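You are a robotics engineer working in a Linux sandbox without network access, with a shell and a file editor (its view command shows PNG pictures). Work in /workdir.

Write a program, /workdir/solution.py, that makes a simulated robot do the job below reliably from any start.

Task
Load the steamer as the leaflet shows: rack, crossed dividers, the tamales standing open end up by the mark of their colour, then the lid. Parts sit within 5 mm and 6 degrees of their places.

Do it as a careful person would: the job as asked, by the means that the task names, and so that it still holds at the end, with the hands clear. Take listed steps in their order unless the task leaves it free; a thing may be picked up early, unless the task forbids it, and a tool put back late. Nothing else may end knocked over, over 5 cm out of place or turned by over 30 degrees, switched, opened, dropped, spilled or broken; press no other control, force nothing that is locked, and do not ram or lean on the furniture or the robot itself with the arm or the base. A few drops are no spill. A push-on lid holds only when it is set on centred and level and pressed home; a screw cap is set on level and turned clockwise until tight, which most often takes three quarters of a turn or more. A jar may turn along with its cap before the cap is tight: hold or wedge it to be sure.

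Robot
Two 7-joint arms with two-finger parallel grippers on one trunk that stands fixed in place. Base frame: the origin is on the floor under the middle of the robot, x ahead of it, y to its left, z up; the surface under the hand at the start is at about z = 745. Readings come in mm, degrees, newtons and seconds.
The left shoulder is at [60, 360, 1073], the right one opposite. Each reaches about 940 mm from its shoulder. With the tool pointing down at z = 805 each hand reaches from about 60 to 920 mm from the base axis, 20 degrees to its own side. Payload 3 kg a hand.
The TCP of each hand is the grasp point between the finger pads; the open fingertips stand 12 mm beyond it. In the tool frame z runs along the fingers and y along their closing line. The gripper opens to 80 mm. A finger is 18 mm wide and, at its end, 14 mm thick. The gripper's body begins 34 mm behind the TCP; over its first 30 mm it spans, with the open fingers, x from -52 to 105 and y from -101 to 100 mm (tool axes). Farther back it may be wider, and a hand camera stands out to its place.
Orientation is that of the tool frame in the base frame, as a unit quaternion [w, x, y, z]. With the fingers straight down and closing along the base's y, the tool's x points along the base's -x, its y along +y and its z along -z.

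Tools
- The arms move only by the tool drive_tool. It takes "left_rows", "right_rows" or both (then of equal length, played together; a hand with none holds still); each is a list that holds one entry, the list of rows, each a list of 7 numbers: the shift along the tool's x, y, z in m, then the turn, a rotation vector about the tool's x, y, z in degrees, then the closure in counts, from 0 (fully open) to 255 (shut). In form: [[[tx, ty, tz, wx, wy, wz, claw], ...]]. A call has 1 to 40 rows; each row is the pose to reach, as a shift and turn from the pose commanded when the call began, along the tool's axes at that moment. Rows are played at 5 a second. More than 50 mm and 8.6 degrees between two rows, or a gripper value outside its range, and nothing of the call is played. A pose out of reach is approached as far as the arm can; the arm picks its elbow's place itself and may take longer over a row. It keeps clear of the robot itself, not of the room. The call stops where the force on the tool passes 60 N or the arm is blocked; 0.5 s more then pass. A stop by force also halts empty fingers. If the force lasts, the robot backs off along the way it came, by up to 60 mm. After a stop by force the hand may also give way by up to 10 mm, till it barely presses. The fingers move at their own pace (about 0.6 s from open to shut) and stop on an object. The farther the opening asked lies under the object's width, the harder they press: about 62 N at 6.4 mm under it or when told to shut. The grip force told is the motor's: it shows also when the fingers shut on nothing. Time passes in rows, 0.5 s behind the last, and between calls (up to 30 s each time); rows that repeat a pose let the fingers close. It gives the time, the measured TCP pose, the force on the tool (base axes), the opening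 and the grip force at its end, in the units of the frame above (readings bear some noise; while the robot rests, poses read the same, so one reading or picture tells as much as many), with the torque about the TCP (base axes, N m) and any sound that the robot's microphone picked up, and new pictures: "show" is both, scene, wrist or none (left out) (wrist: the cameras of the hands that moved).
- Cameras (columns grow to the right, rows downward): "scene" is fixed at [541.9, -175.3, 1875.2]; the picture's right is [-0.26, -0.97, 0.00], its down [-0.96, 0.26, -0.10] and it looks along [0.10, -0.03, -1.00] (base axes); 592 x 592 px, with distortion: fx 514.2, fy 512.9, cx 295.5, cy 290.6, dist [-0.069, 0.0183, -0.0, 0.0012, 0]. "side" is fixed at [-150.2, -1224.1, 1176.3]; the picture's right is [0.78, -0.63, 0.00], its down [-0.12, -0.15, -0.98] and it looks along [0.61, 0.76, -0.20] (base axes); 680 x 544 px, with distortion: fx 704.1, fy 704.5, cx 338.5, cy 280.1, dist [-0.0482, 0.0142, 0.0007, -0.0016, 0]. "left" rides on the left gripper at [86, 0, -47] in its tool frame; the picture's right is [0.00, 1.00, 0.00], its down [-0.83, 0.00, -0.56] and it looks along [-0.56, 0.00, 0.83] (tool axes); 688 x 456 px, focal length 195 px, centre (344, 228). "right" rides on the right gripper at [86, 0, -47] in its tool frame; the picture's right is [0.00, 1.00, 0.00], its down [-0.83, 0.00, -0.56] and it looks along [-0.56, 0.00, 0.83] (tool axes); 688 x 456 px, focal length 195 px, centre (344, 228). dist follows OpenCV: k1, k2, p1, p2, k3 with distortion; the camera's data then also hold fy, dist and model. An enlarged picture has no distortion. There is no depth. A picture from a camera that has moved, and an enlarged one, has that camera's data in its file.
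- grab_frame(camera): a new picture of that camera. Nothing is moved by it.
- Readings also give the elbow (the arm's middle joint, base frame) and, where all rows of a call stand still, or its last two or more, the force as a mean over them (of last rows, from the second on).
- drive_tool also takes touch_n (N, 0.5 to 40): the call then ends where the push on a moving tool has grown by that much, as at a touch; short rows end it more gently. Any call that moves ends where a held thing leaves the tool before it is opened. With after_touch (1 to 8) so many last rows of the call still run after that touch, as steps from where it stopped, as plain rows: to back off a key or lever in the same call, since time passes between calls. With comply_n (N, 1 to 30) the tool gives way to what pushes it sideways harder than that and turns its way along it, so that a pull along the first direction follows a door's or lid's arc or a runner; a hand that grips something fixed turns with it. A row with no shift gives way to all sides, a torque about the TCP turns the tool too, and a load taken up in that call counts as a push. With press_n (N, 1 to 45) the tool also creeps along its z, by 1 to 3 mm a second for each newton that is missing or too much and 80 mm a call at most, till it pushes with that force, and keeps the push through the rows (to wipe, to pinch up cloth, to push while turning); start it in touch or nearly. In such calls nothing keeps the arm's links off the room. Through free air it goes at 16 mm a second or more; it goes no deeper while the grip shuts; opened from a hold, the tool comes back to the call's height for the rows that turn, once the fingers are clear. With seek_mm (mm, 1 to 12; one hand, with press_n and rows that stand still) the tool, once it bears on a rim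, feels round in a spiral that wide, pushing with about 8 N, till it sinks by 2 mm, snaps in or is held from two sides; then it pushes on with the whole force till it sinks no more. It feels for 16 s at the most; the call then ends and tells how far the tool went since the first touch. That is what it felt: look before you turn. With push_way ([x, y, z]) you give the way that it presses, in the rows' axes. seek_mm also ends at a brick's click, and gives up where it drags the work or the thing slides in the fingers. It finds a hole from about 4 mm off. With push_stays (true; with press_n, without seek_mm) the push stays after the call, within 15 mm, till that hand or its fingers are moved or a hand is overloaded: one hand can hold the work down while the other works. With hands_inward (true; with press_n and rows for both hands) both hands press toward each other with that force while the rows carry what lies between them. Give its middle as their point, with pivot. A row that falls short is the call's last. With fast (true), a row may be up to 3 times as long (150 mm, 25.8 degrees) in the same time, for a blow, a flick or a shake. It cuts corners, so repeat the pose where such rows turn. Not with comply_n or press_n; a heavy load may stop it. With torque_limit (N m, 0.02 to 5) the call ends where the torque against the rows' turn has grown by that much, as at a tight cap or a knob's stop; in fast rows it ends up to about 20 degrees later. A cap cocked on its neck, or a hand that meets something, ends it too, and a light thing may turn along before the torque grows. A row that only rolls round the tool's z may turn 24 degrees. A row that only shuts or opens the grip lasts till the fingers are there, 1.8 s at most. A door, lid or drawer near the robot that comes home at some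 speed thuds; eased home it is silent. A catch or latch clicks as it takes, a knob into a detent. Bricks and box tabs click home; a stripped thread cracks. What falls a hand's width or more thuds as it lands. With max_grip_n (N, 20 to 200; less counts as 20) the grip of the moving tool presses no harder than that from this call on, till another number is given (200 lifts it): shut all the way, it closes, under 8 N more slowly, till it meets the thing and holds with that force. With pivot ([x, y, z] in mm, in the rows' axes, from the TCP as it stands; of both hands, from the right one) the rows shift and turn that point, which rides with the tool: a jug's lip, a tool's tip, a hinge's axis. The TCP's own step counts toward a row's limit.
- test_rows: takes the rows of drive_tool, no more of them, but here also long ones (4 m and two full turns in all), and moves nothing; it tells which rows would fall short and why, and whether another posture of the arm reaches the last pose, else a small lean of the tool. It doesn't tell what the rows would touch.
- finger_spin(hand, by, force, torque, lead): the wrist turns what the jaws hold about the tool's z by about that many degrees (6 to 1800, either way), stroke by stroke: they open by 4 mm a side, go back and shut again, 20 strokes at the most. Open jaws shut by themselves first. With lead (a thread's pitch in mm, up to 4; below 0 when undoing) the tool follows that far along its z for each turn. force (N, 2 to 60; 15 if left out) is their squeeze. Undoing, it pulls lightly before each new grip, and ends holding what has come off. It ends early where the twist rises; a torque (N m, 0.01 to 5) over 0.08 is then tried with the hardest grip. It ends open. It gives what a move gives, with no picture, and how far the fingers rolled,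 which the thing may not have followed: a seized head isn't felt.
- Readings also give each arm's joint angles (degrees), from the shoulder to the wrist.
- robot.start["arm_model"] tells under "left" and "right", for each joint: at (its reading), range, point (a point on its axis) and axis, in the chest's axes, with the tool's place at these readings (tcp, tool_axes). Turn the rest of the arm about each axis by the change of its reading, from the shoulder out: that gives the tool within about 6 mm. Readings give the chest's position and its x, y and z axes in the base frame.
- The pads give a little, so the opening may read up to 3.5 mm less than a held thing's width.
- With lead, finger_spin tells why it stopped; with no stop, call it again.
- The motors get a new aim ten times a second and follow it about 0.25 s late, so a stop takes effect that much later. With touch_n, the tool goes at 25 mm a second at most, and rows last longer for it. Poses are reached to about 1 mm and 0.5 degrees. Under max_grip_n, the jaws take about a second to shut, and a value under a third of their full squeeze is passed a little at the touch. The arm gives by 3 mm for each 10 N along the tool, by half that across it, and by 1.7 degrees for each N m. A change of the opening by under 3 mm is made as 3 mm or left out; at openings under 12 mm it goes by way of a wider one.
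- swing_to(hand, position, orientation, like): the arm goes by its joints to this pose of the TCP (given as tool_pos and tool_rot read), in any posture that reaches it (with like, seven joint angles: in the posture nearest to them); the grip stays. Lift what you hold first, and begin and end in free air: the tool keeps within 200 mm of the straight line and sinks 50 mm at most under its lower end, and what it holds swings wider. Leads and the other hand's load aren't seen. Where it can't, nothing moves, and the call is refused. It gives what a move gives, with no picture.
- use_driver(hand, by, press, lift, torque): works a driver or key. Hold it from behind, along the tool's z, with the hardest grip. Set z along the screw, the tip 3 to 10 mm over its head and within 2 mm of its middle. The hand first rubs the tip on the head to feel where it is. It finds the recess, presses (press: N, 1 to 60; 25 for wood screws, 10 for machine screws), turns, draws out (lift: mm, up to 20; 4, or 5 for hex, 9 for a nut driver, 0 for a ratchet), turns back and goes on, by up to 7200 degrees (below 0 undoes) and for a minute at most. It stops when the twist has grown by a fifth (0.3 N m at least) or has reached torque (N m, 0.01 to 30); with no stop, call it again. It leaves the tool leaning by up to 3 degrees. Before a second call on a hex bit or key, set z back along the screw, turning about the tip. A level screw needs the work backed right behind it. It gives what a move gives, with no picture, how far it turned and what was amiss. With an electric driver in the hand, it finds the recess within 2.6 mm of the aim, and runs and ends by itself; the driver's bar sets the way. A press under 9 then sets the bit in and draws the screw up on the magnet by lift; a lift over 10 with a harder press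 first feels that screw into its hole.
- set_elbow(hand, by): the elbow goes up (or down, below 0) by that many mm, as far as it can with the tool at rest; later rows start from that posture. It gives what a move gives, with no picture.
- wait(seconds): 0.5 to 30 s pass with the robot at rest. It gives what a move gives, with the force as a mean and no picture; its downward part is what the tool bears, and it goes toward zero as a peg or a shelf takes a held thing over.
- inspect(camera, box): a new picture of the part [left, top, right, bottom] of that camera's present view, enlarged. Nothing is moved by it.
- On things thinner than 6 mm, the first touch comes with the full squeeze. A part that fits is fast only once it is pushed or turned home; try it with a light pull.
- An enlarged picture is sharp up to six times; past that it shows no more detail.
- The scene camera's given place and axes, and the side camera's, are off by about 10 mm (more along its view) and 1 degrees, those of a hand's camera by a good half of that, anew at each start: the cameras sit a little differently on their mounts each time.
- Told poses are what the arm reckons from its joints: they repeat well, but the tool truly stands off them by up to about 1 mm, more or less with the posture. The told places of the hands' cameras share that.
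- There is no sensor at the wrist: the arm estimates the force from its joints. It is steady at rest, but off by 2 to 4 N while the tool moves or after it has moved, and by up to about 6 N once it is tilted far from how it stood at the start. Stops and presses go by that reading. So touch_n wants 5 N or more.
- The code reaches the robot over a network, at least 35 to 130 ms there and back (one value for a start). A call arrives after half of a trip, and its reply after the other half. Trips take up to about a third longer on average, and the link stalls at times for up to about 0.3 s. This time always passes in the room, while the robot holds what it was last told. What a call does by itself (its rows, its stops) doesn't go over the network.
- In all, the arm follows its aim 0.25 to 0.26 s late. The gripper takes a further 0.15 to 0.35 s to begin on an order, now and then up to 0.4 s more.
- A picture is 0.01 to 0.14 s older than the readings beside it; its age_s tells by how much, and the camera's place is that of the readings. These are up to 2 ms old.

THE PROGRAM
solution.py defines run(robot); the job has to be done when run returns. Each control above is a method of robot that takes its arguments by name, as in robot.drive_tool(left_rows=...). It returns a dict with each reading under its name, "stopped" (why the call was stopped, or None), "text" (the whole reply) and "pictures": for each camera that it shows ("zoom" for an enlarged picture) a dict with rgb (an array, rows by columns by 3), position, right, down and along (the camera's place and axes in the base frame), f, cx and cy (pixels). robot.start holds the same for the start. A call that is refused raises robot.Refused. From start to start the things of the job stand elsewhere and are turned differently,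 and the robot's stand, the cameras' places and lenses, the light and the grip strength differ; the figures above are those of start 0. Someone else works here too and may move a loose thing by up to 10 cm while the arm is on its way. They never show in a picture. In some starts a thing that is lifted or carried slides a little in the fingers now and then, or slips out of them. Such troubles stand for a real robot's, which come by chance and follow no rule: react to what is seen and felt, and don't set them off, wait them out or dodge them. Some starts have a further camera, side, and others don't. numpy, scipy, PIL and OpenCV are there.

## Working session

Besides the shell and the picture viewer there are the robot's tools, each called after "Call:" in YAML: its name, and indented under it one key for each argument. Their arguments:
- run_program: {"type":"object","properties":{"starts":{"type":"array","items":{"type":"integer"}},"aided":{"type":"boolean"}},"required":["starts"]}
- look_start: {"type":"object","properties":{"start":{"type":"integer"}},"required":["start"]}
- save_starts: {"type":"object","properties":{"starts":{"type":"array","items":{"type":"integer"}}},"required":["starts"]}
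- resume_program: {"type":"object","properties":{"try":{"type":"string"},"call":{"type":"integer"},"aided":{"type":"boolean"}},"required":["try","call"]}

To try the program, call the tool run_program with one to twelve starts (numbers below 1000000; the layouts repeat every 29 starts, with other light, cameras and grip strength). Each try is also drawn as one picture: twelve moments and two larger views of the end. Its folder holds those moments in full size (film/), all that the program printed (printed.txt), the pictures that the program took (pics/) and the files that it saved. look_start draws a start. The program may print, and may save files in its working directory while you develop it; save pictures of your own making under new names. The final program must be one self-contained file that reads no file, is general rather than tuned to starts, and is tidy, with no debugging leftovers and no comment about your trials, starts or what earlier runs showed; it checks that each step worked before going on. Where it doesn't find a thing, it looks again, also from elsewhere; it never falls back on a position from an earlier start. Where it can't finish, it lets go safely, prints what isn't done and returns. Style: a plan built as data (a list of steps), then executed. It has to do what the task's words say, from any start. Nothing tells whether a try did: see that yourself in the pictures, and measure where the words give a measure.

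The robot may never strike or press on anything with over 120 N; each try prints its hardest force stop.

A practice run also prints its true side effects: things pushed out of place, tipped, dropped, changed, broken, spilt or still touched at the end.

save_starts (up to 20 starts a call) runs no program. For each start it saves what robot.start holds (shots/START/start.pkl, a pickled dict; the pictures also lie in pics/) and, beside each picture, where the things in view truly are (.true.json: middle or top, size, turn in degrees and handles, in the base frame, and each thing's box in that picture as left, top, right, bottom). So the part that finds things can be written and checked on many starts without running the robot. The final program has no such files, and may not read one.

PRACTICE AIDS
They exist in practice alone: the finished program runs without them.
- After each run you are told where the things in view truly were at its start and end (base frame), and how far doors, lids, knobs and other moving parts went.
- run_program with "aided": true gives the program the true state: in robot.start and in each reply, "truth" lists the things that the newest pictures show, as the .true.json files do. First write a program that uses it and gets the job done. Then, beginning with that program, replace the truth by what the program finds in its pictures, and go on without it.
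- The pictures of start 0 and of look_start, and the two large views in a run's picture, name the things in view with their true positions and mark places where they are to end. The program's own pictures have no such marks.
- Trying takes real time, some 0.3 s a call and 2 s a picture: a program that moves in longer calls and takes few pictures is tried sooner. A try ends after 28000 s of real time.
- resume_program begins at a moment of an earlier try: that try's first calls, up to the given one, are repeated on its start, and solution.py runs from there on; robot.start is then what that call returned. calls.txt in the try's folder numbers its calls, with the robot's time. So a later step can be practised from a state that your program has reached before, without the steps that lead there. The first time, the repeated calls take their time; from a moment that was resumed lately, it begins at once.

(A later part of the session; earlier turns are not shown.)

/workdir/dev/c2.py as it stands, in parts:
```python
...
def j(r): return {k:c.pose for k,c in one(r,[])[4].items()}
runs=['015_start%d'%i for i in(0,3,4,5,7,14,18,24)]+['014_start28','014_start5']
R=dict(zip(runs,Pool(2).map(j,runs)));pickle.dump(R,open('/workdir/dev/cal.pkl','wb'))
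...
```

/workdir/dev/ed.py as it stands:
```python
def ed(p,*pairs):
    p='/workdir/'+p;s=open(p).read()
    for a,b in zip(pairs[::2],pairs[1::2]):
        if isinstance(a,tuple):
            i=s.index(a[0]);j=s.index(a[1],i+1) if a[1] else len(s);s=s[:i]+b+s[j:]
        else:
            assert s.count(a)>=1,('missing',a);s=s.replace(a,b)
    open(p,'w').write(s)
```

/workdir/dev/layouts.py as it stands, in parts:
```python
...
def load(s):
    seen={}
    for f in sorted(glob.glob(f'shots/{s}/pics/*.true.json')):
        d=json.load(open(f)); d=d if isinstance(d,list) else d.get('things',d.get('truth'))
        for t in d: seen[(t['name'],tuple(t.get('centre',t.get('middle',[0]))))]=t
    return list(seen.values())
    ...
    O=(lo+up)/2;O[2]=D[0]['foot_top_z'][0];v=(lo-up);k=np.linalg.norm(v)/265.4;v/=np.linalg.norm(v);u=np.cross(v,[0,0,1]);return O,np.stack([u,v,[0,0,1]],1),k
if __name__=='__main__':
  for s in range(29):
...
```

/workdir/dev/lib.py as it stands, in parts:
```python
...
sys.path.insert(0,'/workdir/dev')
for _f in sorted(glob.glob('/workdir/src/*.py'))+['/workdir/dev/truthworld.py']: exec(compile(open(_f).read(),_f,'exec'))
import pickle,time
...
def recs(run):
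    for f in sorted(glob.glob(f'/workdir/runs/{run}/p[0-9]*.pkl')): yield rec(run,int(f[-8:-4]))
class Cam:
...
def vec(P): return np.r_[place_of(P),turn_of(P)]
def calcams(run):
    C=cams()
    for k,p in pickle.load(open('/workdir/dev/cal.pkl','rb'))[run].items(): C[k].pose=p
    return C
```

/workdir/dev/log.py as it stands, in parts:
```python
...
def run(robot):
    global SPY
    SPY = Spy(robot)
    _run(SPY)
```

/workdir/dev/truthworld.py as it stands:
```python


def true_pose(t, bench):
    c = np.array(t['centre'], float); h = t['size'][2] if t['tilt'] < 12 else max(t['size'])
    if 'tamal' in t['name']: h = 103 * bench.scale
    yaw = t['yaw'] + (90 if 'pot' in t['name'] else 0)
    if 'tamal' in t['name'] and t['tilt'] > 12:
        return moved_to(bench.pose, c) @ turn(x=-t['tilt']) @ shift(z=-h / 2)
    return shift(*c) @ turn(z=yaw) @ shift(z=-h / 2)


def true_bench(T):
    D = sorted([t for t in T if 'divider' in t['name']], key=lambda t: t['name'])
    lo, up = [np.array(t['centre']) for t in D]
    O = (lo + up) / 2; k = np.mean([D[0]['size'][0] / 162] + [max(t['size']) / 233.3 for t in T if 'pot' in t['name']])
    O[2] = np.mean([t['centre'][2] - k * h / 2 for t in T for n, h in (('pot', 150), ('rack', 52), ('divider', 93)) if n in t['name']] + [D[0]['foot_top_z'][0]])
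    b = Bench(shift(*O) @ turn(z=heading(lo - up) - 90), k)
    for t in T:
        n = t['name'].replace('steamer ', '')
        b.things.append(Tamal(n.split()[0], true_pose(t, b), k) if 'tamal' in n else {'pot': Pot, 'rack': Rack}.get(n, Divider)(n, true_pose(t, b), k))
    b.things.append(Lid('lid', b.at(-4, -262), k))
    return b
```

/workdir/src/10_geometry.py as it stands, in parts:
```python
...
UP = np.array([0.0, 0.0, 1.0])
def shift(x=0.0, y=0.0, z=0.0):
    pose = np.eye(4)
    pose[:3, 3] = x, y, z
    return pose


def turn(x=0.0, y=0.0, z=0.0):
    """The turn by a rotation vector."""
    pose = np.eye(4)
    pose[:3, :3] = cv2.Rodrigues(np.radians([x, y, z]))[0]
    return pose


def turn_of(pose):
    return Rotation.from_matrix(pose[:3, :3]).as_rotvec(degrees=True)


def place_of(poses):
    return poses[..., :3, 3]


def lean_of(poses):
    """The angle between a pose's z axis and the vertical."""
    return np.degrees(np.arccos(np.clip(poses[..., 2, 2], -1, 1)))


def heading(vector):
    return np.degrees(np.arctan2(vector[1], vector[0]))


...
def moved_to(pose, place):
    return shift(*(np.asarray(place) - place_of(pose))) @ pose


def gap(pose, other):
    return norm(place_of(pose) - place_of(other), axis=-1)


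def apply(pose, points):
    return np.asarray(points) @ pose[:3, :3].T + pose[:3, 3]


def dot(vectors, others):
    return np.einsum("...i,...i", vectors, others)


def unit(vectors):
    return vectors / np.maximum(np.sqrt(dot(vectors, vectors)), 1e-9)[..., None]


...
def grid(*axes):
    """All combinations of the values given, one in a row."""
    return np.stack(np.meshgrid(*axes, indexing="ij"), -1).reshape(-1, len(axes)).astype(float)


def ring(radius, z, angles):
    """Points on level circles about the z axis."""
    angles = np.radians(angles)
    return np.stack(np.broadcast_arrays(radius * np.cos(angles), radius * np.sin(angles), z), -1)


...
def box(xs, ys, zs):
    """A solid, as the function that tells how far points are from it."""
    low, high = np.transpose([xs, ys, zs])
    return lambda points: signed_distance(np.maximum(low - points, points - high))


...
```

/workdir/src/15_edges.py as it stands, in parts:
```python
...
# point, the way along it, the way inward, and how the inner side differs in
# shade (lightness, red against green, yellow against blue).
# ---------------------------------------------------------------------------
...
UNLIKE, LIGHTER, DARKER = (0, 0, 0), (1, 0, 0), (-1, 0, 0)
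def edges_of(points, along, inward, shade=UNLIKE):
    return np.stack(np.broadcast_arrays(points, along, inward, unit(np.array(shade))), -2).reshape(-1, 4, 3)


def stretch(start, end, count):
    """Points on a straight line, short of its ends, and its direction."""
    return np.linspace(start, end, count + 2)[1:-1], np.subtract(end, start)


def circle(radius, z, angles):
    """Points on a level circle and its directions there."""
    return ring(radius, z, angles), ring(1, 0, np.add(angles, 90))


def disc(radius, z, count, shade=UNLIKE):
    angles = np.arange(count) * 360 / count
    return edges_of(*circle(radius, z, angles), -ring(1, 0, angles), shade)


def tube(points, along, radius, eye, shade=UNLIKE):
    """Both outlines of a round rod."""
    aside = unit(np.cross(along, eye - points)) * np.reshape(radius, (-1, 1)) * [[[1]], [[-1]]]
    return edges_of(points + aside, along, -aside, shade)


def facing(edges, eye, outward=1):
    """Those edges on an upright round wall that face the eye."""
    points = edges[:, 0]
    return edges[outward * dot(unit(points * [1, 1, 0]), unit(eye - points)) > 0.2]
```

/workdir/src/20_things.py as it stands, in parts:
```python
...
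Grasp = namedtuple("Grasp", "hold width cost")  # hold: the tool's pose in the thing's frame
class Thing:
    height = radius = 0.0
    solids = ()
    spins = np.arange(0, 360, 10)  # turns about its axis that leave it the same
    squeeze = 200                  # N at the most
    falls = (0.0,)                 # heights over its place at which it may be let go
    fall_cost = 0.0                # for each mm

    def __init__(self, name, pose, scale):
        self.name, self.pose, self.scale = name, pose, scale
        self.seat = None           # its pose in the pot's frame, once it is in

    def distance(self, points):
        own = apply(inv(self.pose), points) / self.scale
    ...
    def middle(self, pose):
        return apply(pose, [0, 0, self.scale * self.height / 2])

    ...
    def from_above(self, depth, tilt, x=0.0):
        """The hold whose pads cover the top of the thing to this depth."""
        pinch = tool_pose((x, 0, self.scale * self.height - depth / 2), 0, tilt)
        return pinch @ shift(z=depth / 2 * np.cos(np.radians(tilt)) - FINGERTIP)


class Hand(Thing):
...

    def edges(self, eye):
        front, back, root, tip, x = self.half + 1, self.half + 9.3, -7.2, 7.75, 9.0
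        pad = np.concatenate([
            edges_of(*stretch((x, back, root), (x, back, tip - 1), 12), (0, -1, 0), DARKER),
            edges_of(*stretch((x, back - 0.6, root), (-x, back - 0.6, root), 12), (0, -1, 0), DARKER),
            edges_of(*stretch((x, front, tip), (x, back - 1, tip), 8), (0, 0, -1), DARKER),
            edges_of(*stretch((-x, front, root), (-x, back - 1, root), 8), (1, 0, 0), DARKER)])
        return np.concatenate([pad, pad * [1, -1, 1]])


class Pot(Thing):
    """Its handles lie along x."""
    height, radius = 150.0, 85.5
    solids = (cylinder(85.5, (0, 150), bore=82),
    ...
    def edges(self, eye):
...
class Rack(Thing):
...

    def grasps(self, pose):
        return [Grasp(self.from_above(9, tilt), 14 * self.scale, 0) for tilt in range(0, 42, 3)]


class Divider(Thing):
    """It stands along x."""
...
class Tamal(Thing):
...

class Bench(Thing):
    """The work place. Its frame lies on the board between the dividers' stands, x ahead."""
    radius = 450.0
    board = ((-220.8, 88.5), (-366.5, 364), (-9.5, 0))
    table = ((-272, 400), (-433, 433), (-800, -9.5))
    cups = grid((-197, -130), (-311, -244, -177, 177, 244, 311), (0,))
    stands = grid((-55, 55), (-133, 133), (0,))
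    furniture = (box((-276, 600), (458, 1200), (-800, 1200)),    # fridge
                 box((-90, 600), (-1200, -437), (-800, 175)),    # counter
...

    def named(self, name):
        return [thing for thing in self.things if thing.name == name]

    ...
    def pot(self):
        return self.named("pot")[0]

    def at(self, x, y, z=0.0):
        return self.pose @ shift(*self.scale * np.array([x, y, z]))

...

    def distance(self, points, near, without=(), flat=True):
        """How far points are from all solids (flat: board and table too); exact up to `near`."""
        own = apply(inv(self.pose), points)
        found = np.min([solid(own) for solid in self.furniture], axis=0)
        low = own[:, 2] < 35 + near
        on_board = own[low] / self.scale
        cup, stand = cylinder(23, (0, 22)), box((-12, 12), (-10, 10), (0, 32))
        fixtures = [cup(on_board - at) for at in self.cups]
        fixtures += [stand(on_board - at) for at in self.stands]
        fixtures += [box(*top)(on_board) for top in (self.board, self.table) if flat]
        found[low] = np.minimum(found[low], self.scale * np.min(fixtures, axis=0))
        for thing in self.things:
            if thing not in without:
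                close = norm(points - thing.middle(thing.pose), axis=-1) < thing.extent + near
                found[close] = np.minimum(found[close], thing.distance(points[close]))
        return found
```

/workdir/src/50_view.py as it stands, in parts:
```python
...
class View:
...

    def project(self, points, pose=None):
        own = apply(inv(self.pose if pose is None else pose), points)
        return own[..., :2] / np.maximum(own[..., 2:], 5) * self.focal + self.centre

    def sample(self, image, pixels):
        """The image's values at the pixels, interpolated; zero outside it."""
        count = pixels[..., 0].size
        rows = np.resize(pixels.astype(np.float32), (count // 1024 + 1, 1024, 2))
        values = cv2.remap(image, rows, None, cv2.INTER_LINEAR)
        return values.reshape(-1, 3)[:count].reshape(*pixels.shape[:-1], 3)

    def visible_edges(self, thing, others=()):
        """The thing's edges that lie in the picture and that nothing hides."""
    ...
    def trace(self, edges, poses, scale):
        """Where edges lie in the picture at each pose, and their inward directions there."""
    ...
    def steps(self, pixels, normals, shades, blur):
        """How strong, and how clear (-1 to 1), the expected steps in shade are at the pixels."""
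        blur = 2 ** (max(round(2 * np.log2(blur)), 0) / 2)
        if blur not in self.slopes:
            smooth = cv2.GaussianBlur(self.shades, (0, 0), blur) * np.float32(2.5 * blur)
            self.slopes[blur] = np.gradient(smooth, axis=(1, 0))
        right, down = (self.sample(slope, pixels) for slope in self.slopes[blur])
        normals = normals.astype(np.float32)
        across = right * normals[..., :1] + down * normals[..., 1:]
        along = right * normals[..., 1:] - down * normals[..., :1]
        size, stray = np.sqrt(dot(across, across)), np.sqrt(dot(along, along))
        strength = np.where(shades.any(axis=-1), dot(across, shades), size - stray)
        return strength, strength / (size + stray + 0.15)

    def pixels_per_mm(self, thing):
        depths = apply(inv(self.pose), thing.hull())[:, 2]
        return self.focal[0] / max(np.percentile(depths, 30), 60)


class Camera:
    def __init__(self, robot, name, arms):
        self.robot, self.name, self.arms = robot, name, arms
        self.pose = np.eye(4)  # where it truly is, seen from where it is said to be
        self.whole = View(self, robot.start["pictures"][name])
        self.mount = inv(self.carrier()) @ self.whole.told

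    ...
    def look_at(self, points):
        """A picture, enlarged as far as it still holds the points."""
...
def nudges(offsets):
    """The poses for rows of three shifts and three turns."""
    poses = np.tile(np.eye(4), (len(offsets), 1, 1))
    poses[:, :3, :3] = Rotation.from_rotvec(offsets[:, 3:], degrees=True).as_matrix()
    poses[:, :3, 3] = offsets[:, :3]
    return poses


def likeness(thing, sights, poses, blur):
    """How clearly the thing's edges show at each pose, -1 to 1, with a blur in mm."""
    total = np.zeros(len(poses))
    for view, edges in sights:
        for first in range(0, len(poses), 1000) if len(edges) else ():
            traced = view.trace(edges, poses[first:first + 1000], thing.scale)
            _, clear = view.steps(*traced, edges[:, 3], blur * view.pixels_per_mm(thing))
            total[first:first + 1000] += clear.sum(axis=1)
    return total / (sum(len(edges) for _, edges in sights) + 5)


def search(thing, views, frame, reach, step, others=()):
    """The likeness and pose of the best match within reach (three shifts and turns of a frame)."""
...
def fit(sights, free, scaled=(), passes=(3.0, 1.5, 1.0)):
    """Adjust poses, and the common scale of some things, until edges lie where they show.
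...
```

```bash
cd /workdir; python3 - <<'E'
import sys;sys.path.insert(0,'dev')
from ed import ed
ed('src/15_edges.py','''# shade (lightness, red against green, yellow against blue).''','''# shade (lightness, red against green, yellow against blue). One with no way
# along it is a spot on a surface, with the shade that this surface has.''',
'def facing(','''def spots(points, shade):
    return np.stack(np.broadcast_arrays(points, 0, 0, shade), -2).reshape(-1, 4, 3)


def facing(''')
ed('src/20_things.py','''    def grasps(self, pose):
        return [Grasp(self.from_above(13, tilt, x)''','''    def edges(self, eye):
        lines = [((81, 0, 93), (8, 0, 93), 9), ((81, 0, 0), (81, 0, 93), 9)]
        half = np.concatenate([stretch(*line)[0] for line in lines])
        along = np.repeat([stretch(*line)[1] for line in lines], 9, axis=0)
        return np.concatenate([tube(half * [side, 1, 1], along, 1.1, eye) for side in (-1, 1)]
                              + [edges_of(*stretch((-81, 0, 0), (81, 0, 0), 16), UP)])

    def grasps(self, pose):
        return [Grasp(self.from_above(13, tilt, x)''',
'''    def grasps(self, pose):
        if lean_of(pose) < 12:''','''    def edges(self, eye):
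        shade, front = self.shades[self.colour], heading(eye)
        heights = np.linspace(26, 82, 8)
        flanks = tube(np.outer(heights, UP), UP, np.interp(heights, (41, 65, 82), (16, 16.8, 15.5)), eye)
        string = tube(*circle(16.7, 41, front + np.linspace(-60, 60, 6)), 1.2, eye, (1, 0, -0.5))
        near_side = front + np.linspace(-50, 50, 5)
        mouth = edges_of(*circle(12.5, 96, near_side), -ring(1, 0, near_side), DARKER)
        husk = spots(ring(16.5, [[32], [52], [66]], near_side[1:4]), shade)
        filling = spots(ring(4, 94, near_side[::2] + 180), shade)
        return np.concatenate([flanks, string, mouth, husk, filling])

    def grasps(self, pose):
        if lean_of(pose) < 12:''',
'''    squeeze = 20
''','''    shades = {"green": (0, -0.28, 0.84), "red": (0, 1.05, 1.03), "pink": (0, 0.69, 0.47), "yellow": (0, 0.29, 1.21)}
    squeeze = 20
''',
'''    def distance(self, points, near''','''    def ground(self, places):
        """The points on the board or the table right under these places."""
        own = apply(inv(self.pose), places) * [1, 1, 0]
        own[..., 2] = np.where(box(*self.board)(own / self.scale) > 0, self.table[2][1], 0)
        return apply(self.pose, own)

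    def distance(self, points, near''')
ed('src/50_view.py','''        return strength, strength / (size + stray + 0.15)''','''        clear = strength / (size + stray + 0.15)
        spot = ~normals.reshape(-1, len(shades), 2).any(axis=(0, 2))
        if spot.any():
            off = (self.sample(smooth, pixels[..., spot, :]) - shades[spot]) * (0, 3, 2)
            clear[..., spot] = np.maximum(1 - dot(off, off), 0) - 0.3
        return strength, clear''',
'''            smooth = cv2.GaussianBlur(self.shades, (0, 0), blur) * np.float32(2.5 * blur)
            self.slopes[blur] = np.gradient(smooth, axis=(1, 0))
        right, down = (self.sample(slope, pixels) for slope in self.slopes[blur])''','''            smooth = cv2.GaussianBlur(self.shades, (0, 0), blur)
            self.slopes[blur] = smooth, np.gradient(smooth * np.float32(2.5 * blur), axis=(1, 0))
        smooth, slopes = self.slopes[blur]
        right, down = (self.sample(slope, pixels) for slope in slopes)''',
'''    def project(self''','''    @pose.setter
    def pose(self, pose):
        self.told = pose @ inv(self.camera.pose)

    def project(self''',
'''        for first in range(0, len(poses), 1000) if len(edges) else ():
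''','''        if isinstance(thing, Tamal):  # its edges were drawn for the side that faces the camera
            eye = view.pose[:, 3]
            spins = heading((inv(poses) @ eye).T) - heading(inv(thing.pose) @ eye)
            poses = poses @ nudges(np.outer(spins, (0, 0, 0, 0, 0, 1)))
        for first in range(0, len(poses), 1000) if len(edges) else ():
''')
E
cat > src/60_eyes.py <<'E'


# ---------------------------------------------------------------------------
# Finding and measuring the things
# ---------------------------------------------------------------------------

SEEN = 0.25  # the least likeness of a thing that is really there


def upright_frame(thing):
    return shift(*thing.middle(thing.pose))


class Eyes:
    def __init__(self, robot, arms):
        self.cameras = {name: Camera(robot, name, arms) for name in ("scene", *arms)}
        self.bench = None

    def sights(self, things, views):
        found = [(thing, view, view.visible_edges(thing, self.bench.things))
                 for thing in things for view in views]
        return [sight for sight in found if len(sight[2])]

    def find_bench(self):
        """Find the board roughly, from above, anywhere within the arms' reach."""
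        view = self.cameras["scene"].look_at(grid((480, 1020), (-800, 550), [750]))
        guesses = [Bench(shift(800, -100, 755), scale) for scale in np.arange(0.92, 1.13, 0.02)]
        found = [search(guess, [view], guess.pose, (160, 330, 0, 0, 0, 14), 10) for guess in guesses]
        best = np.argmax([score for score, _ in found])
        bench = self.bench = guesses[best]
        score, bench.pose = found[best]
        fit(self.sights([bench], [view]), [(bench, bench.pose, (5, 5, 0, 0, 0, 1))], [bench], (10, 6))
        return score

    def align(self, view, thing, reach, step):
        """Shift a camera so that it shows the thing where that is known to be."""
        score, pose = search(thing, [view], thing.pose, reach, step, self.bench.things)
        view.camera.pose = inv(view.told) @ thing.pose @ inv(pose) @ view.pose
        return score

    def calibrate(self, things, views, pads, passes):
        """Fit the cameras, the bench, its scale and the things on it to all pictures at once."""
        bench = self.bench
        free = [(camera, shift(), (6, 6, 12, 0.7, 0.7, 0.7)) for camera in {view.camera for view in views}]
        free += [(thing, thing.pose, (5, 5, 5, 0, 0, 2)) for thing in (bench, *things)]
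        fit(pads + self.sights([bench, *things], views), free, [bench, *bench.things], passes)

    def rest(self, thing):
        """Set a thing, as it leans, on what is under it."""
        lean = np.radians(lean_of(thing.pose))
        foot = self.bench.ground(place_of(thing.pose)) + UP * 0.9 * thing.radius * np.sin(lean)
        thing.pose = moved_to(thing.pose, foot)

    def find(self, thing, views, places, turns, step, tries=4):
        """Look for a thing at all these places, in all these turns; tell its likeness."""
        others = [other for other in self.bench.things if other is not thing]
        poses = (nudges(np.c_[places, 0 * places])[:, None] @ np.array(turns)).reshape(-1, 4, 4)
        middles = place_of(poses) + poses[:, :3, 2] * thing.scale * thing.height / 2
        vacant = np.min([np.full(len(poses), np.inf)] + [other.distance(middles) for other in others], axis=0) > 10
        poses, middles = poses[vacant], middles[vacant]
        thing.pose = shift(*places.mean(axis=0))
        sights = [(view, thing.edges(apply(inv(thing.pose), place_of(view.pose)))) for view in views]
        scores = likeness(thing, sights, poses, 0.6 * step)
        leaning = 12 * np.any(lean_of(poses) > 1)
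        found = []
        for _ in range(tries):
            best = np.argmax(scores)
            scores[(gap(poses, poses[best]) < 20) & (norm(middles - middles[best], axis=1) < 20)] = -1
            thing.pose = poses[best]
            near = [view for view in views if view.pixels_per_mm(thing) > 0.45]
            reach = (step, step, leaning / 2, leaning, leaning, 0)
            frame = moved_to(thing.pose, middles[best])
            found.append(search(thing, near, frame, reach, 0.7 * step, others))
        score, thing.pose = max(found, key=lambda one: one[0])
        return score

    def places(self, step, xs=(-275, 110), ys=(-440, 440)):
        bench = self.bench
        return bench.ground(apply(bench.pose, grid(np.arange(*xs, step), np.arange(*ys, step), [0])))

    def find_part(self, part, views):
        score = self.find(part, views, self.places(3.5, (-230, 120), (-390, 390)), [shift()], 3.5)
        if isinstance(part, Pot):
            start, found = part.pose, []
            for yaw in range(0, 360, 30):
                part.pose = start @ turn(z=yaw)
                found.append(search(part, views, start, (0, 0, 0, 0, 0, 16), 3))
            score, part.pose = max(found, key=lambda one: one[0])
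        return score

    def find_tamal(self, tamal, views):
        return self.find(tamal, views, self.places(5), [shift()], 5)

    def find_leaning(self, tamal, views):
        turns = [shift(z=15 * np.sin(np.radians(lean))) @ turn(z=yaw) @ turn(y=lean)
                 for yaw, lean in grid(range(0, 360, 20), (20, 38, 55, 72, 90))]
        return self.find(tamal, views, self.places(11), turns, 8, 12)
E
cat > dev/s2.py <<'E'
from lib import *
import layouts
class R:
    def __init__(s,run):
        s.P=list(recs(run));s.start=pickle.load(open(f'/workdir/shots/{int(run[9:])%29}/start.pkl','rb'))
    def inspect(s,camera,box): return {'pictures':{'zoom':s.P[0]}}
def err(t,b):
    o=min(b.named(t.name),key=lambda o:norm(o.middle(o.pose)-t.middle(t.pose)));return t.middle(t.pose)-o.middle(o.pose),o
def one(run):
    t0=time.time();r=R(run);E=Eyes(r,{});E.cameras.update(left=Cam('left'),right=Cam('right'));tb=true_bench(r.P[0]['truth']);out=[run[9:]]
    def be(): b=E.bench;e=vec(inv(tb.pose)@b.pose);out.append('[%.1f %.1f %.1f y%.1f k%.1f]'%(*e[:3],e[5],100*(b.scale-tb.scale)))
    out.append('%.2f'%E.find_bench());be();b=E.bench;V=[view(p,E.cameras) for p in r.P];views=[];pads=[]
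    for i in (1,5):
        v=V[i+3];h=v.hands[i==1];out.append('h%.2f'%E.align(v,h,(20,20,20,0,0,0),2));pads.append((h,v,h.edges(0)));views+=V[i:i+3]
        if i==1: sc,b.pose=search(b,views,b.pose,(54,54,18,0,0,2.5),6);out.append('%.2f'%sc)
        E.calibrate([],views,pads,(8,5,3))
    out.append('s%.2f'%E.align(V[0],b,(60,60,30,0,0,3),6));views+=V[9:11];E.calibrate([],views,pads,(6,3));be()
    for n,c in(('pot',Pot),('rack',Rack),('lid',Lid)):
        t=c(n,None,b.scale);out.append(n+'%.2f'%E.find_part(t,views));b.things.append(t)
    E.calibrate(b.things,views,pads,(4,2,1.2));be()
    out+=[str(err(t,tb)[0].round(1)) for t in b.things[:2]]+['%.1f'%turn_of(inv(tb.pot.pose)@b.pot.pose)[2],'%.0fs'%(time.time()-t0)]
    pickle.dump(({k:c.pose for k,c in E.cameras.items()},b.pose,b.scale,[t.pose for t in b.things]),open(f'/workdir/runs/{run}/cal.pk','wb'))
    return ' '.join(out)
RUNS=[d[-11:] for d in sorted(glob.glob('/workdir/runs/028*'))]
if __name__=='__main__':
    from multiprocessing import Pool
    for r in Pool(2).imap(one,RUNS): print(r,flush=True)
E
export OMP_NUM_THREADS=1;python3 dev/s2.py
```

```text
29 0.50 [-31.6 16.8 0.4 y0.0 k-1.9] h0.64 0.32 h0.73 s0.53 [-0.4 0.2 0.2 y0.1 k-0.1] pot0.59 rack0.62 lid0.50 [-0.5 0.5 1.1 y0.1 k-0.3] [0.1 0.9 0.6] [-0.6  1.2  0. ] 0.1 15s
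30 0.50 [6.2 -19.9 -1.4 y-0.8 k6.8] h0.62 0.37 h0.75 s0.53 [-38.5 -45.2 -15.8 y-0.3 k6.9] pot0.10 rack0.30 lid0.27 [-40.4 -47.0 -15.5 y-0.2 k6.6] [-50.2 -11.5 -10.6] [ -1.2   1.1 -10. ] 105.8 16s
36 0.52 [11.8 11.3 6.6 y-0.8 k3.8] h0.61 0.36 h0.74 s0.53 [4.0 -35.1 -2.7 y-0.1 k2.0] pot0.44 rack0.50 lid0.40 [-0.1 -36.0 -1.7 y-0.1 k0.2] [-0.2 -0.3  0.7] [-0.6 -0.   0.3] 0.3 14s
39 0.56 [-10.5 18.4 -7.7 y-1.4 k1.3] h0.62 0.39 h0.75 s0.58 [-0.3 -0.9 -1.6 y-0.1 k0.4] pot0.52 rack0.58 lid0.51 [0.7 -0.3 -0.4 y0.0 k0.2] [-0.4  0.4  0.6] [0.2 0.4 0.2] 0.3 14s
45 0.47 [22.9 -37.0 -0.2 y-0.1 k6.5] h0.66 0.40 h0.72 s0.50 [18.5 30.1 -1.9 y0.1 k7.9] pot0.13 rack0.36 lid0.35 [17.8 29.3 -1.0 y0.1 k7.7] [5.2 2.4 4. ] [6.8 2.8 0.8] -0.3 14s
47 0.60 [10.0 -2.9 -9.4 y-0.5 k1.9] h0.70 0.42 h0.75 s0.62 [-1.0 -0.9 -0.2 y-0.0 k0.1] pot0.61 rack0.62 lid0.47 [0.1 -0.7 0.8 y-0.0 k-0.0] [-0.2 -0.2  0.6] [ 0.3 -0.9  1.5] -0.3 14s
48 0.47 [-2.0 -2.7 -5.9 y-0.0 k-0.2] h0.74 0.36 h0.72 s0.54 [0.3 -0.0 -1.0 y0.1 k0.1] pot0.62 rack0.60 lid0.53 [1.6 -0.3 0.1 y0.2 k-0.2] [0.1 1.  0.5] [0.6 0.6 0.4] 0.3 14s
50 0.56 [25.1 -32.9 0.9 y-0.1 k9.7] h0.59 0.45 h0.74 s0.60 [21.0 -37.5 -1.8 y-0.2 k9.9] pot0.12 rack0.29 lid0.19 [21.2 -37.2 -1.5 y-0.2 k9.9] [-13.1   1.9   4.9] [ -28.2 -510.1   -3.4] 2.1 14s
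51 0.52 [10.7 40.9 -2.9 y0.7 k8.9] h0.66 0.35 h0.75 s0.52 [20.0 32.4 -1.7 y0.1 k8.6] pot0.11 rack0.29 lid0.25 [19.8 32.0 -1.3 y0.2 k8.4] [-0.6  4.7  3.5] [6.1 2.8 1.6] 2.4 15s
52 0.49 [3.5 30.5 3.2 y-0.1 k6.4] h0.63 0.40 h0.76 s0.55 [17.2 27.1 -3.4 y-0.1 k7.6] pot0.11 rack0.33 lid0.28 [17.4 26.3 -2.8 y0.0 k7.4] [-4.8 -4.4  2.9] [ 6.7  2.3 -1.2] -2.0 15s
53 0.55 [21.3 -36.5 -6.3 y-0.4 k8.6] h0.64 0.39 h0.72 s0.57 [20.6 -33.4 -1.4 y0.1 k9.3] pot0.14 rack0.30 lid0.31 [20.9 -32.8 -0.9 y0.1 k9.1] [-17.3  -6.3   4.7] [6.6 0.3 1.8] -0.3 15s
57 0.57 [21.4 -19.2 8.6 y0.6 k7.7] h0.65 0.45 h0.74 s0.58 [19.2 33.4 -2.2 y-0.0 k8.9] pot0.10 rack0.28 lid0.30 [19.4 32.8 -2.5 y0.1 k8.9] [-12.5  -3.8   5.3] [-5.7  0.8 -0.6] -0.1 16s
```

```bash
cd /workdir; cat > dev/t.py <<'E'
from lib import *
import layouts,itertools
for run in ['015_start%d'%i for i in(4,24,0,5,3,14,7,18)]:
    b=true_bench(layouts.load(int(run[9:])));C=calcams(run);V=[view(p,C) for p in itertools.islice(recs(run),12,14)]
    def edge(v,a,bb,z,ax):
        g=grid(a,bb,[z]);g=g if ax==0 else g[:,[1,0,2]]
        s=np.median(v.sample(v.shades,v.project(apply(b.pose,g))).reshape(len(a),-1,3),1);d=norm(np.gradient(s,axis=0)*[.3,1,1],axis=1);return a[np.argmax(d)]
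    print(round(b.scale,3),edge(V[0],np.arange(-295,-250,.5),range(0,300,5),-10,0),edge(V[0],np.arange(400,450,.5),range(-260,0,5),-10,1),edge(V[1],np.arange(-450,-400,.5),range(-260,-50,5),-10,1))
E
export OMP_NUM_THREADS=1;python3 dev/t.py
```

```text
0.994 -272.0 434.5 -435.5
0.996 -271.0 434.0 -435.5
0.999 -271.5 434.0 -437.0
1.012 -273.0 434.5 -437.5
1.025 -272.0 448.0 -424.5
1.05 -275.0 434.0 -436.5
1.062 -274.5 433.5 -432.5
1.062 -275.5 433.5 -435.5
```

```bash
cd /workdir; python3 - <<'E'
import sys;sys.path.insert(0,'dev')
from ed import ed
ed('src/20_things.py',('class Bench(Thing):','    def named('),'''class Table(Thing):
    """The table with the furniture round it. Its frame lies over it, as high as the board."""
    radius = 450.0
    top = ((-273, 400), (-435, 435), (-800, -10))
    solids = (box((-276, 600), (459, 1200), (-800, 1200)),    # fridge
              box((-90, 600), (-1200, -436), (-800, 175)),    # counter
              box((108, 400), (170, 440), (-10, 140)),        # tub
              box((140, 400), (-260, 260), (-10, 100)),       # leaflet
              box((190, 400), (-260, 260), (-10, 400)),
              box((105, 400), (-433, -180), (-10, 60)))       # cloth

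    def hull(self, margin=0.0):
        return apply(self.pose, grid((-280, 110), (-450, 450), (0, margin)))

    def edges(self, eye):
        (front, _), (right, left), (_, z) = self.top
        corners = [(0, right, z), (front, right, z), (front, 0, z), (front, left, z), (100, left, z)]
        return border(corners, 15, (0, 1, 1))


class Bench(Thing):
    """The board with all that stands on it. Its frame lies between the dividers' stands, x ahead."""
    radius = 400.0
    board = ((-220.8, 88.5), (-366.5, 364), (-9.5, 0))
    cups = grid((-197, -130), (-311, -244, -177, 177, 244, 311), (0,))
    stands = grid((-55, 55), (-133, 133), (0,))

    def __init__(self, table, scale):
        super().__init__("board", table.pose, scale)
        self.table, self.things = table, []

    def hull(self, margin=0.0):
        return self.table.hull(margin)

    def edges(self, eye):
        return border(grid(*self.board[:2], [0])[[0, 1, 3, 2, 0]], 24)

''','''        own[..., 2] = np.where(box(*self.board)(own / self.scale) > 0, self.table[2][1], 0)''','''        own[..., 2] = np.where(box(*self.board)(own / self.scale) > 0, Table.top[2][1], 0)''',
'''        found = np.min([solid(own) for solid in self.furniture], axis=0)
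''','''        found = self.table.distance(points)
        if flat:
            found = np.minimum(found, box(*Table.top)(apply(inv(self.table.pose), points)))
''','''[box(*top)(on_board) for top in (self.board, self.table) if flat]''','''[box(*self.board)(on_board)] if flat else []''')
ed('src/15_edges.py','def disc(','''def border(corners, count, shade=UNLIKE):
    """The edges from corner to corner round the origin."""
    return np.concatenate([edges_of(*stretch(start, end, count), -np.add(start, end) * [1, 1, 0], shade)
                           for start, end in zip(corners, corners[1:])])


def disc(''')
ed('dev/truthworld.py',"Bench(shift(*O) @ turn(z=heading(lo - up) - 90), k)","Bench(Table('table', shift(*O) @ turn(z=heading(lo - up) - 90), 1.0), k)")
ed('src/60_eyes.py',('    def find_bench','    def align'),'''    def find_table(self):
        """Find the table roughly, from above, anywhere within the arms' reach."""
        view = self.cameras["scene"].look_at(grid((480, 1020), (-800, 550), [750]))
        table = Table("table", shift(800, -100, 755), 1.0)
        score, table.pose = search(table, [view], table.pose, (160, 330, 0, 0, 0, 14), 10)
        self.bench = Bench(table, 1.05)
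        return score

    def find_board(self, views):
        bench, table = self.bench, self.bench.table
        _, table.pose = search(table, views, table.pose, (54, 54, 18, 0, 0, 2.5), 6)
        found = [(*search(Bench(table, scale), views, table.pose, (20, 24, 8, 0, 0, 1.8), 4), scale)
                 for scale in np.arange(0.92, 1.13, 0.015)]
        score, bench.pose, bench.scale = max(found, key=lambda one: one[0])
        return score

''')
ed('dev/s2.py','E.find_bench()','E.find_table()',("        if i==1: sc","    for n,c"),'''        if i==1:
            t=b.table;sc,t.pose=search(t,views,t.pose,(54,54,18,0,0,2.5),6);b.pose=t.pose;be();out.append('s%.2f'%E.align(V[0],t,(60,60,30,0,0,3),6))
            out.append('%.2f'%E.find_board(views+V[:1]))
        E.calibrate([],views+V[:1],pads,(8,5,3))
    views+=V[9:11];be()
''',"'%.0fs'","str(vec(inv(b.pose)@b.table.pose).round(1)[[0,1,2,5]]),'%.0fs'")
ed('src/60_eyes.py','''        _, table.pose = search(table, views, table.pose, (54, 54, 18, 0, 0, 2.5), 6)
''','')
E
export OMP_NUM_THREADS=1;python3 dev/s2.py
```

```text
29 0.45 [-25.1 12.9 0.4 y0.2 k5.1] h0.64 [0.4 -0.5 1.9 y0.2 k5.1] s0.61 0.37 h0.73 [-0.2 0.3 0.7 y0.1 k-0.1] pot0.59 rack0.62 lid0.50 [-0.5 0.4 1.4 y0.1 k-0.3] [0.1 0.8 0.7] [-0.5  1.1 -0. ] 0.1 [ 1.  -0.9  0.5  0.1] 13s
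30 0.52 [-7.6 6.9 -1.4 y-0.8 k4.5] h0.62 [-0.2 3.8 3.1 y0.1 k4.5] s0.64 0.37 h0.75 [0.8 0.1 -0.1 y0.0 k-0.0] pot0.59 rack0.61 lid0.53 [0.3 -0.0 0.7 y-0.0 k-0.2] [-0.  -0.2 -0.7] [-0.2 -0.1 -0.2] -0.5 [-0.5  3.8  2.4  0.1] 13s
36 0.46 [1.9 -21.0 6.6 y-0.9 k-1.2] h0.61 [-4.0 -8.9 -2.4 y-0.9 k-1.2] s0.59 0.36 h0.74 [12.8 -21.7 -3.3 y-0.1 k6.3] pot0.22 rack0.40 lid0.34 [13.4 -20.7 -1.8 y-0.2 k6.1] [0.8 4.1 1.3] [ 6.6  1.  -3.9] -1.7 [-17.4  11.7  -0.6  -0.6] 12s
39 0.42 [-14.3 17.4 -7.7 y-1.2 k0.0] h0.62 [-2.7 -3.9 1.3 y-0.6 k0.0] s0.49 0.37 h0.75 [-0.1 -0.9 -0.7 y-0.1 k0.3] pot0.53 rack0.59 lid0.52 [0.6 -0.2 0.1 y-0.0 k0.1] [-0.4  0.4  0.6] [0.2 0.4 0.3] 0.3 [-3.3 -3.7  1.2 -0.6] 13s
45 0.56 [11.3 -10.2 -0.2 y0.0 k2.5] h0.66 [-0.7 -7.2 -3.2 y0.0 k2.5] s0.62 0.39 h0.72 [-0.4 -0.4 -0.1 y0.1 k-0.0] pot0.59 rack0.64 lid0.54 [0.2 0.2 1.1 y0.1 k-0.3] [-0.5  1.1  0.3] [0.1 0.4 1. ] 0.2 [-0.9 -7.4 -4.3 -0.1] 13s
47 0.49 [4.4 4.7 -9.4 y-0.4 k-1.2] h0.70 [-7.7 -4.3 -4.9 y-0.1 k-1.2] s0.60 0.41 h0.75 [-1.0 -0.8 0.2 y-0.0 k0.1] pot0.62 rack0.61 lid0.47 [-0.0 -0.7 1.1 y-0.0 k-0.1] [-0.2 -0.2  0.5] [ 0.3 -0.9  1.4] -0.3 [-7.6 -3.5 -6.  -0. ] 13s
48 0.59 [-0.4 -3.5 -5.9 y-0.0 k4.3] h0.74 [-1.9 -2.0 -2.9 y0.6 k4.3] s0.59 0.37 h0.72 [0.7 0.0 -0.3 y0.2 k-0.0] pot0.62 rack0.61 lid0.53 [1.6 -0.3 0.6 y0.2 k-0.2] [0.1 1.  0.4] [0.7 0.7 0.3] 0.3 [-3.5 -1.6 -3.5  0.4] 13s
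50 0.63 [7.5 2.1 0.9 y0.1 k6.3] h0.59 [3.0 -9.9 -2.1 y-0.2 k6.3] s0.63 0.40 h0.74 [-0.5 -1.3 0.1 y-0.2 k0.3] pot0.62 rack0.58 lid0.52 [0.2 -0.7 1.2 y-0.0 k0.0] [-0.   0.1  1.1] [-0.  -0.2  1.2] -0.1 [ 2.8 -9.1 -3.3 -0.1] 13s
51 0.59 [-8.0 8.0 -2.9 y0.6 k3.8] h0.66 [4.2 -6.8 0.1 y-0.6 k3.8] s0.63 0.35 h0.75 [0.3 0.3 -0.6 y0.0 k0.2] pot0.57 rack0.61 lid0.49 [0.3 0.5 0.5 y-0.0 k-0.0] [ 0.6 -0.1 -1. ] [0.4 0.9 0.7] -0.5 [ 3.8 -7.3 -0.4 -0.6] 12s
52 0.58 [-11.0 0.3 3.2 y-0.1 k1.8] h0.63 [-2.0 -1.2 3.2 y-0.1 k1.8] s0.65 0.39 h0.76 [16.1 -29.9 -3.9 y-0.1 k7.6] pot0.14 rack0.31 lid0.30 [17.0 -29.2 -3.5 y-0.1 k7.6] [ 5.7 -0.3  0.1] [ 6.5 -0.4 -1. ] 2.5 [-19.1  28.    6.7   0. ] 13s
53 0.55 [4.9 -4.1 -6.3 y-0.4 k5.4] h0.64 [-2.6 -4.0 -10.8 y0.8 k5.4] s0.57 0.33 h0.72 [20.6 -33.6 -1.9 y0.1 k9.3] pot0.13 rack0.30 lid0.25 [20.4 -33.4 -1.2 y0.0 k9.2] [-13.4   2.9   3.9] [ -12.5 -514.8    2.2] -0.4 [-22.9  29.4  -9.7   0.7] 13s
57 0.58 [6.3 15.3 8.6 y0.5 k4.5] h0.65 [0.4 -4.2 -1.9 y-0.4 k4.5] s0.64 0.44 h0.74 [-0.7 0.3 -0.1 y0.0 k0.0] pot0.57 rack0.62 lid0.53 [-1.0 0.1 0.5 y-0.0 k-0.1] [-1.7  0.1 -1.1] [-1.2  0.3  0.1] 0.3 [ 1.5 -4.3 -2.4 -0.4] 13s
```

```bash
cd /workdir; python3 - <<'E'
import sys;sys.path.insert(0,'dev')
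from ed import ed
ed('src/60_eyes.py',('    def find_board','    def align'),'''    def find_board(self, views, overview):
        """Find the table in a hand's pictures, and then the board, well within its edges."""
        bench, table = self.bench, self.bench.table
        _, table.pose = search(table, views, table.pose, (60, 60, 18, 0, 0, 3), 6)
        self.fit_table(views)
        self.align(overview, table, (60, 60, 30, 0, 0, 3), 6)
        found = []
        for scale in np.arange(0.93, 1.13, 0.015):
            board = Bench(table, scale)
            score, pose = search(board, [*views, overview], table.pose, (16, 24, 8, 0, 0, 1), 4)
            corners = apply(inv(table.pose) @ pose, scale * grid(*board.board[:2], [-100]))
            found.append((score * (box(*table.top)(corners).max() < -12), scale, pose))
        score, bench.scale, bench.pose = max(found)
        return score

    def fit_table(self, views):
        table = self.bench.table
        fit(self.sights([table], views), [(table, table.pose, (8, 8, 5, 0, 0, 1))], passes=(10, 6))

''')
ed('dev/s2.py',("            t=b.table","        E.calibrate"),"            out.append('%.2f'%E.find_board(views,V[0]))\n","    views+=V[9:11];be()","    views+=V[9:11];b.table.pose[2,3]=b.pose[2,3];E.fit_table(views)")
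E
cat > dev/s3.py <<'E'
from s2 import *
def setup(run):
    r=R(run);E=Eyes(r,{});E.cameras.update(left=Cam('left'),right=Cam('right'));tb=true_bench(r.P[0]['truth'])
    C,P,k,T=pickle.load(open(f'/workdir/runs/{run}/cal.pk','rb'));E.bench=b=Bench(Table('table',P,1),k)
    for n in C:E.cameras[n].pose=C[n]
    b.things=[c(n,p,k) for (n,c),p in zip((('pot',Pot),('rack',Rack),('lid',Lid)),T)]+[Divider('lower divider',b.at(0,132.7),k),Divider('upper divider',b.at(0,-132.7),k)]
    V=[view(p,E.cameras) for p in r.P];return E,b,tb,V,V[1:4]+V[5:8]+V[9:11]
def one(run):
    t0=time.time();E,b,tb,V,views=setup(run);S=[];out=[];es=[]
    for c in Pot.marks:
        for i in range(3):
            t=Tamal(c,None,b.scale);sc=E.find_tamal(t,views);e,o=err(t,tb)
            if norm(e)>5 or lean_of(o.pose)>5:
                s2=E.find_leaning(t,views);e,o=err(t,tb);out.append(f'{c} miss {sc:.2f} lean {s2:.2f} {e.round(1)} {lean_of(t.pose):.0f}/{lean_of(o.pose):.0f}')
            else: S.append(sc);es.append(e)
            b.things.append(t)
    G=[E.find_tamal(Tamal(c,None,b.scale),views) for c in Pot.marks]
    return f'{run[9:]} min {min(S):.2f} med {np.median(S):.2f} ghost {np.round(G,2)} err {abs(np.array(es)).max(0).round(1)} {out} {time.time()-t0:.0f}s'
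if __name__=='__main__':
    from multiprocessing import Pool
    for r in Pool(2).imap(one,RUNS): print(r,flush=True)
E
export OMP_NUM_THREADS=1;python3 dev/s2.py | cut -d']' -f2-; python3 dev/s3.py
```

```text
 h0.64 0.39 h0.73 pot0.59 rack0.62 lid0.50 [-0.5 0.4 1.4 y0.1 k-0.3] [0.1 0.8 0.7] [-0.5  1.1 -0. ] 0.1 [ 1.  -1.  -0.2  0. ] 13s
 h0.62 0.40 h0.75 pot0.59 rack0.61 lid0.53 [0.3 0.0 0.7 y-0.0 k-0.2] [-0.  -0.2 -0.7] [-0.2 -0.1 -0.2] -0.5 [ 0.7 -0.4 -0.1  0. ] 13s
 h0.61 0.31 h0.74 pot0.57 rack0.58 lid0.46 [-0.5 1.6 -0.4 y-0.1 k0.3] [-0.4  0.1  0.4] [-1.   0.8 -0.4] 0.3 [-5.9 -1.3  1.1 -0.1] 13s
 h0.62 0.38 h0.75 pot0.53 rack0.59 lid0.52 [0.6 -0.2 0.1 y-0.0 k0.1] [-0.4  0.4  0.6] [0.2 0.4 0.3] 0.3 [-3.7 -1.8 -0.7 -0. ] 13s
 h0.66 0.40 h0.72 pot0.58 rack0.64 lid0.54 [0.2 0.2 1.1 y0.1 k-0.3] [-0.5  1.1  0.2] [0.1 0.4 1. ] 0.1 [-1.5 -1.8 -0.3 -0.1] 13s
 h0.70 0.41 h0.75 pot0.62 rack0.61 lid0.47 [-0.0 -0.7 1.1 y-0.0 k-0.1] [-0.2 -0.2  0.5] [ 0.3 -0.9  1.4] -0.3 [-4.7 -1.4 -1.8 -0.1] 13s
 h0.74 0.38 h0.72 pot0.62 rack0.61 lid0.53 [1.6 -0.4 0.6 y0.2 k-0.2] [0.1 1.  0.4] [0.7 0.7 0.3] 0.3 [-0.8 -0.7 -0.6 -0. ] 12s
 h0.59 0.41 h0.74 pot0.62 rack0.58 lid0.52 [0.2 -0.7 1.2 y-0.0 k0.0] [-0.   0.1  1.1] [-0.  -0.2  1.1] -0.1 [ 1.1 -2.   0.1 -0.2] 13s
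 h0.66 0.34 h0.75 pot0.57 rack0.61 lid0.49 [0.3 0.5 0.5 y-0.0 k-0.0] [ 0.6 -0.1 -1. ] [0.4 0.9 0.7] -0.5 [ 0.1 -1.1  0.7  0. ] 13s
 h0.63 0.34 h0.76 pot0.57 rack0.59 lid0.49 [0.4 -1.2 -0.1 y-0.0 k-0.1] [-0.8 -1.4 -0.4] [ 0.3 -0.5 -1.1] 0.0 [-2.2 -1.4 -0.5 -0.1] 13s
 h0.64 0.32 h0.72 pot0.61 rack0.61 lid0.52 [0.2 1.1 1.5 y0.0 k-0.1] [-0.3  0.6  0.5] [-0.6  0.5  1.4] -0.2 [-0.4 -1.  -0.8  0.1] 13s
 h0.65 0.43 h0.74 pot0.58 rack0.62 lid0.53 [-1.0 0.1 0.5 y-0.0 k-0.1] [-1.7  0.1 -1.1] [-1.3  0.3  0.1] 0.3 [ 1.1 -1.1 -0.1 -0.1] 14s
29 min 0.17 med 0.22 ghost [0.06 0.03 0.08 0.07] err [2.7 3.5 1.4] [] 14s
30 min 0.16 med 0.26 ghost [0.09 0.03 0.2  0.2 ] err [2.5 2.8 0.7] ['pink miss 0.19 lean 0.35 [1.2 5.5 4.4] 52/53'] 31s
36 min 0.19 med 0.26 ghost [0.19 0.22 0.18 0.21] err [2.4 4.1 0.1] ['red miss 0.19 lean 0.11 [-115.2  -95.5  -57. ] 80/0', 'yellow miss 0.40 lean 0.42 [ 1.1 -1.9  6.2] 2/0'] 47s
39 min 0.19 med 0.27 ghost [0.06 0.2  0.11 0.18] err [2.2 4.3 0.9] ['red miss 0.19 lean 0.18 [115.5  90.   -3.6] 36/0', 'pink miss 0.19 lean 0.25 [ -9.  -27.5  -2.1] 13/35'] 46s
45 min 0.15 med 0.24 ghost [0.15 0.03 0.15 0.08] err [3.  3.8 0.9] ['pink miss 0.17 lean 0.32 [0.  5.4 6.3] 49/50'] 30s
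47 min 0.14 med 0.16 ghost [0.08 0.07 0.09 0.22] err [3.4 3.6 1.2] ['green miss 0.31 lean 0.40 [0.2 0.  9.3] 6/0', 'pink miss 0.16 lean 0.30 [ 0.1 -2.1  1.8] 35/31', 'yellow miss 0.27 lean 0.27 [ -33.  -133.4  -58.3] 87/0', 'yellow miss 0.27 lean 0.26 [-58.9 181.3 -58.3] 85/0', 'yellow miss 0.27 lean 0.27 [ 2.1 -6.9 -2.5] 12/0'] 91s
48 min 0.20 med 0.26 ghost [0.06 0.05 0.07 0.16] err [3.4 3.7 1.2] [] 15s
50 min 0.16 med 0.21 ghost [0.05 0.   0.04 0.09] err [2.3 3.1 1.1] [] 14s
51 min 0.17 med 0.25 ghost [0.03 0.03 0.2  0.09] err [2.3 3.8 0.5] ['pink miss 0.20 lean 0.33 [-101.8  122.1  -53.6] 92/0'] 31s
52 min 0.15 med 0.23 ghost [0.04 0.14 0.07 0.06] err [2.2 3.9 0.3] ['green miss 0.28 lean 0.38 [-1.5 -0.4  9. ] 1/0', 'green miss 0.28 lean 0.35 [ 0.6 -1.6  7.6] 2/0', 'green miss 0.28 lean 0.40 [-1.  -2.2  8. ] 2/0', 'red miss 0.14 lean 0.13 [228.4 -63.1 -51.2] 95/0'] 69s
53 min 0.16 med 0.23 ghost [0.1  0.04 0.13 0.05] err [2.6 2.2 2.1] ['pink miss 0.14 lean 0.32 [-0.5  6.8  8.6] 47/53'] 26s
57 min 0.15 med 0.22 ghost [0.27 0.12 0.09 0.08] err [1.7 4.5 0.6] ['green miss 0.27 lean 0.37 [-1.1 -0.3  8. ] 4/0', 'green miss 0.27 lean 0.35 [-0.9  0.4  8.5] 4/0', 'green miss 0.27 lean 0.11 [274.9  82.8 -37.1] 94/0', 'red miss 0.11 lean 0.10 [-114.2  -26.1  -55.9] 99/0', 'pink miss 0.13 lean 0.32 [0.4 6.3 5. ] 57/61'] 84s
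```

```bash
cd /workdir; cat > dev/t.py <<'E'
from s3 import *
S=[]
for run in RUNS[:8]:
    E,b,tb,V,views=setup(run)
    for t in tb.things:
        if 'tamal' in t.name and lean_of(t.pose)<3:
            for v in views:
                if v.pixels_per_mm(t)>.6 and len(v.visible_edges(t,tb.things))>42:
                    eye=apply(inv(t.pose),place_of(v.pose))/t.scale;S.append((t,v,eye,np.degrees(np.arcsin(unit(eye-70*UP)[2]))))
def sc(f,sel,blur=1):
    r=[]
    for t,v,eye,el in sel:
        e=f(eye);r.append(v.steps(*v.trace(e,t.pose,t.scale),e[:,3],blur*v.pixels_per_mm(t))[1].mean())
    return np.mean(r)
def scan(name,f,A,B,sel,blur=1):
    g=grid(A,B);s=[sc(lambda eye:f(eye,*p),sel,blur) for p in g];i=np.argmax(s);print(name,g[i],round(s[i],2),end=' | ')
for lo,hi in((30,50),(50,65),(65,76),(76,90)):
    sel=[s for s in S if lo<=s[3]<hi][::2][:40];print('\n',lo,hi,len(sel))
    scan('string',lambda eye,r,z:tube(*circle(r,z,heading(eye)+np.linspace(-75,75,8)),1.2,eye,LIGHTER),np.arange(15,18.1,.5),np.arange(46,55,1),sel)
    for z in(12,28,40,60,70,78,86,93): scan('f',lambda eye,r,z:tube(np.outer([z-2,z+2],UP),UP,r,eye),np.arange(11,20,.5),[z],sel)
    a=lambda eye,o=0:heading(eye)+np.linspace(-70,70,7)+o
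    scan('mouth',lambda eye,r,z:edges_of(*circle(r,z,a(eye)),-ring(1,0,a(eye)),DARKER),np.arange(10,16),np.arange(88,104,1.5),sel,2)
    scan('fill',lambda eye,r,z:edges_of(*circle(r,z,a(eye,180)),-ring(1,0,a(eye,180)),LIGHTER),np.arange(7,14),np.arange(84,104,2),sel,1.5)
    scan('far',lambda eye,r,z:edges_of(*circle(r,z,a(eye,180)),-ring(1,0,a(eye,180)),DARKER),np.arange(10,19),np.arange(92,112,2),sel,2)
E
export OMP_NUM_THREADS=1;python3 dev/t.py
```

```text
 30 50 40
string [15. 48.] 0.33 | f [16. 12.] 0.24 | f [16.5 28. ] 0.45 | f [17. 40.] 0.3 | f [15.5 60. ] 0.55 | f [16. 70.] 0.53 | f [16. 78.] 0.46 | f [14.5 86. ] 0.37 | f [14. 93.] 0.35 | mouth [11.  98.5] 0.36 | fill [ 7. 96.] 0.31 | far [ 10. 102.] 0.41 | 
 50 65 40
string [16. 49.] 0.27 | f [17. 12.] 0.39 | f [18. 28.] 0.4 | f [16.5 40. ] 0.34 | f [16.5 60. ] 0.53 | f [16.5 70. ] 0.48 | f [16. 78.] 0.42 | f [15. 86.] 0.37 | f [15. 93.] 0.28 | mouth [11. 97.] 0.38 | fill [ 7. 94.] 0.37 | far [ 12. 100.] 0.33 | 
 65 76 40
string [15.5 46. ] 0.27 | f [18. 12.] 0.42 | f [15.5 28. ] 0.34 | f [15. 40.] 0.39 | f [16. 60.] 0.38 | f [15.5 70. ] 0.39 | f [15. 78.] 0.35 | f [13.5 86. ] 0.35 | f [11. 93.] 0.33 | mouth [11. 94.] 0.37 | fill [ 7. 92.] 0.45 | far [ 11. 106.] 0.51 | 
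 76 90 31
string [15. 46.] 0.13 | f [15.5 12. ] 0.3 | f [16.5 28. ] 0.28 | f [15. 40.] 0.27 | f [15. 60.] 0.28 | f [15.5 70. ] 0.23 | f [13. 78.] 0.21 | f [13.5 86. ] 0.24 | f [11. 93.] 0.27 | mouth [ 12. 100.] 0.29 | fill [ 7. 94.] 0.5 | far [ 11. 108.] 0.41 | 
```

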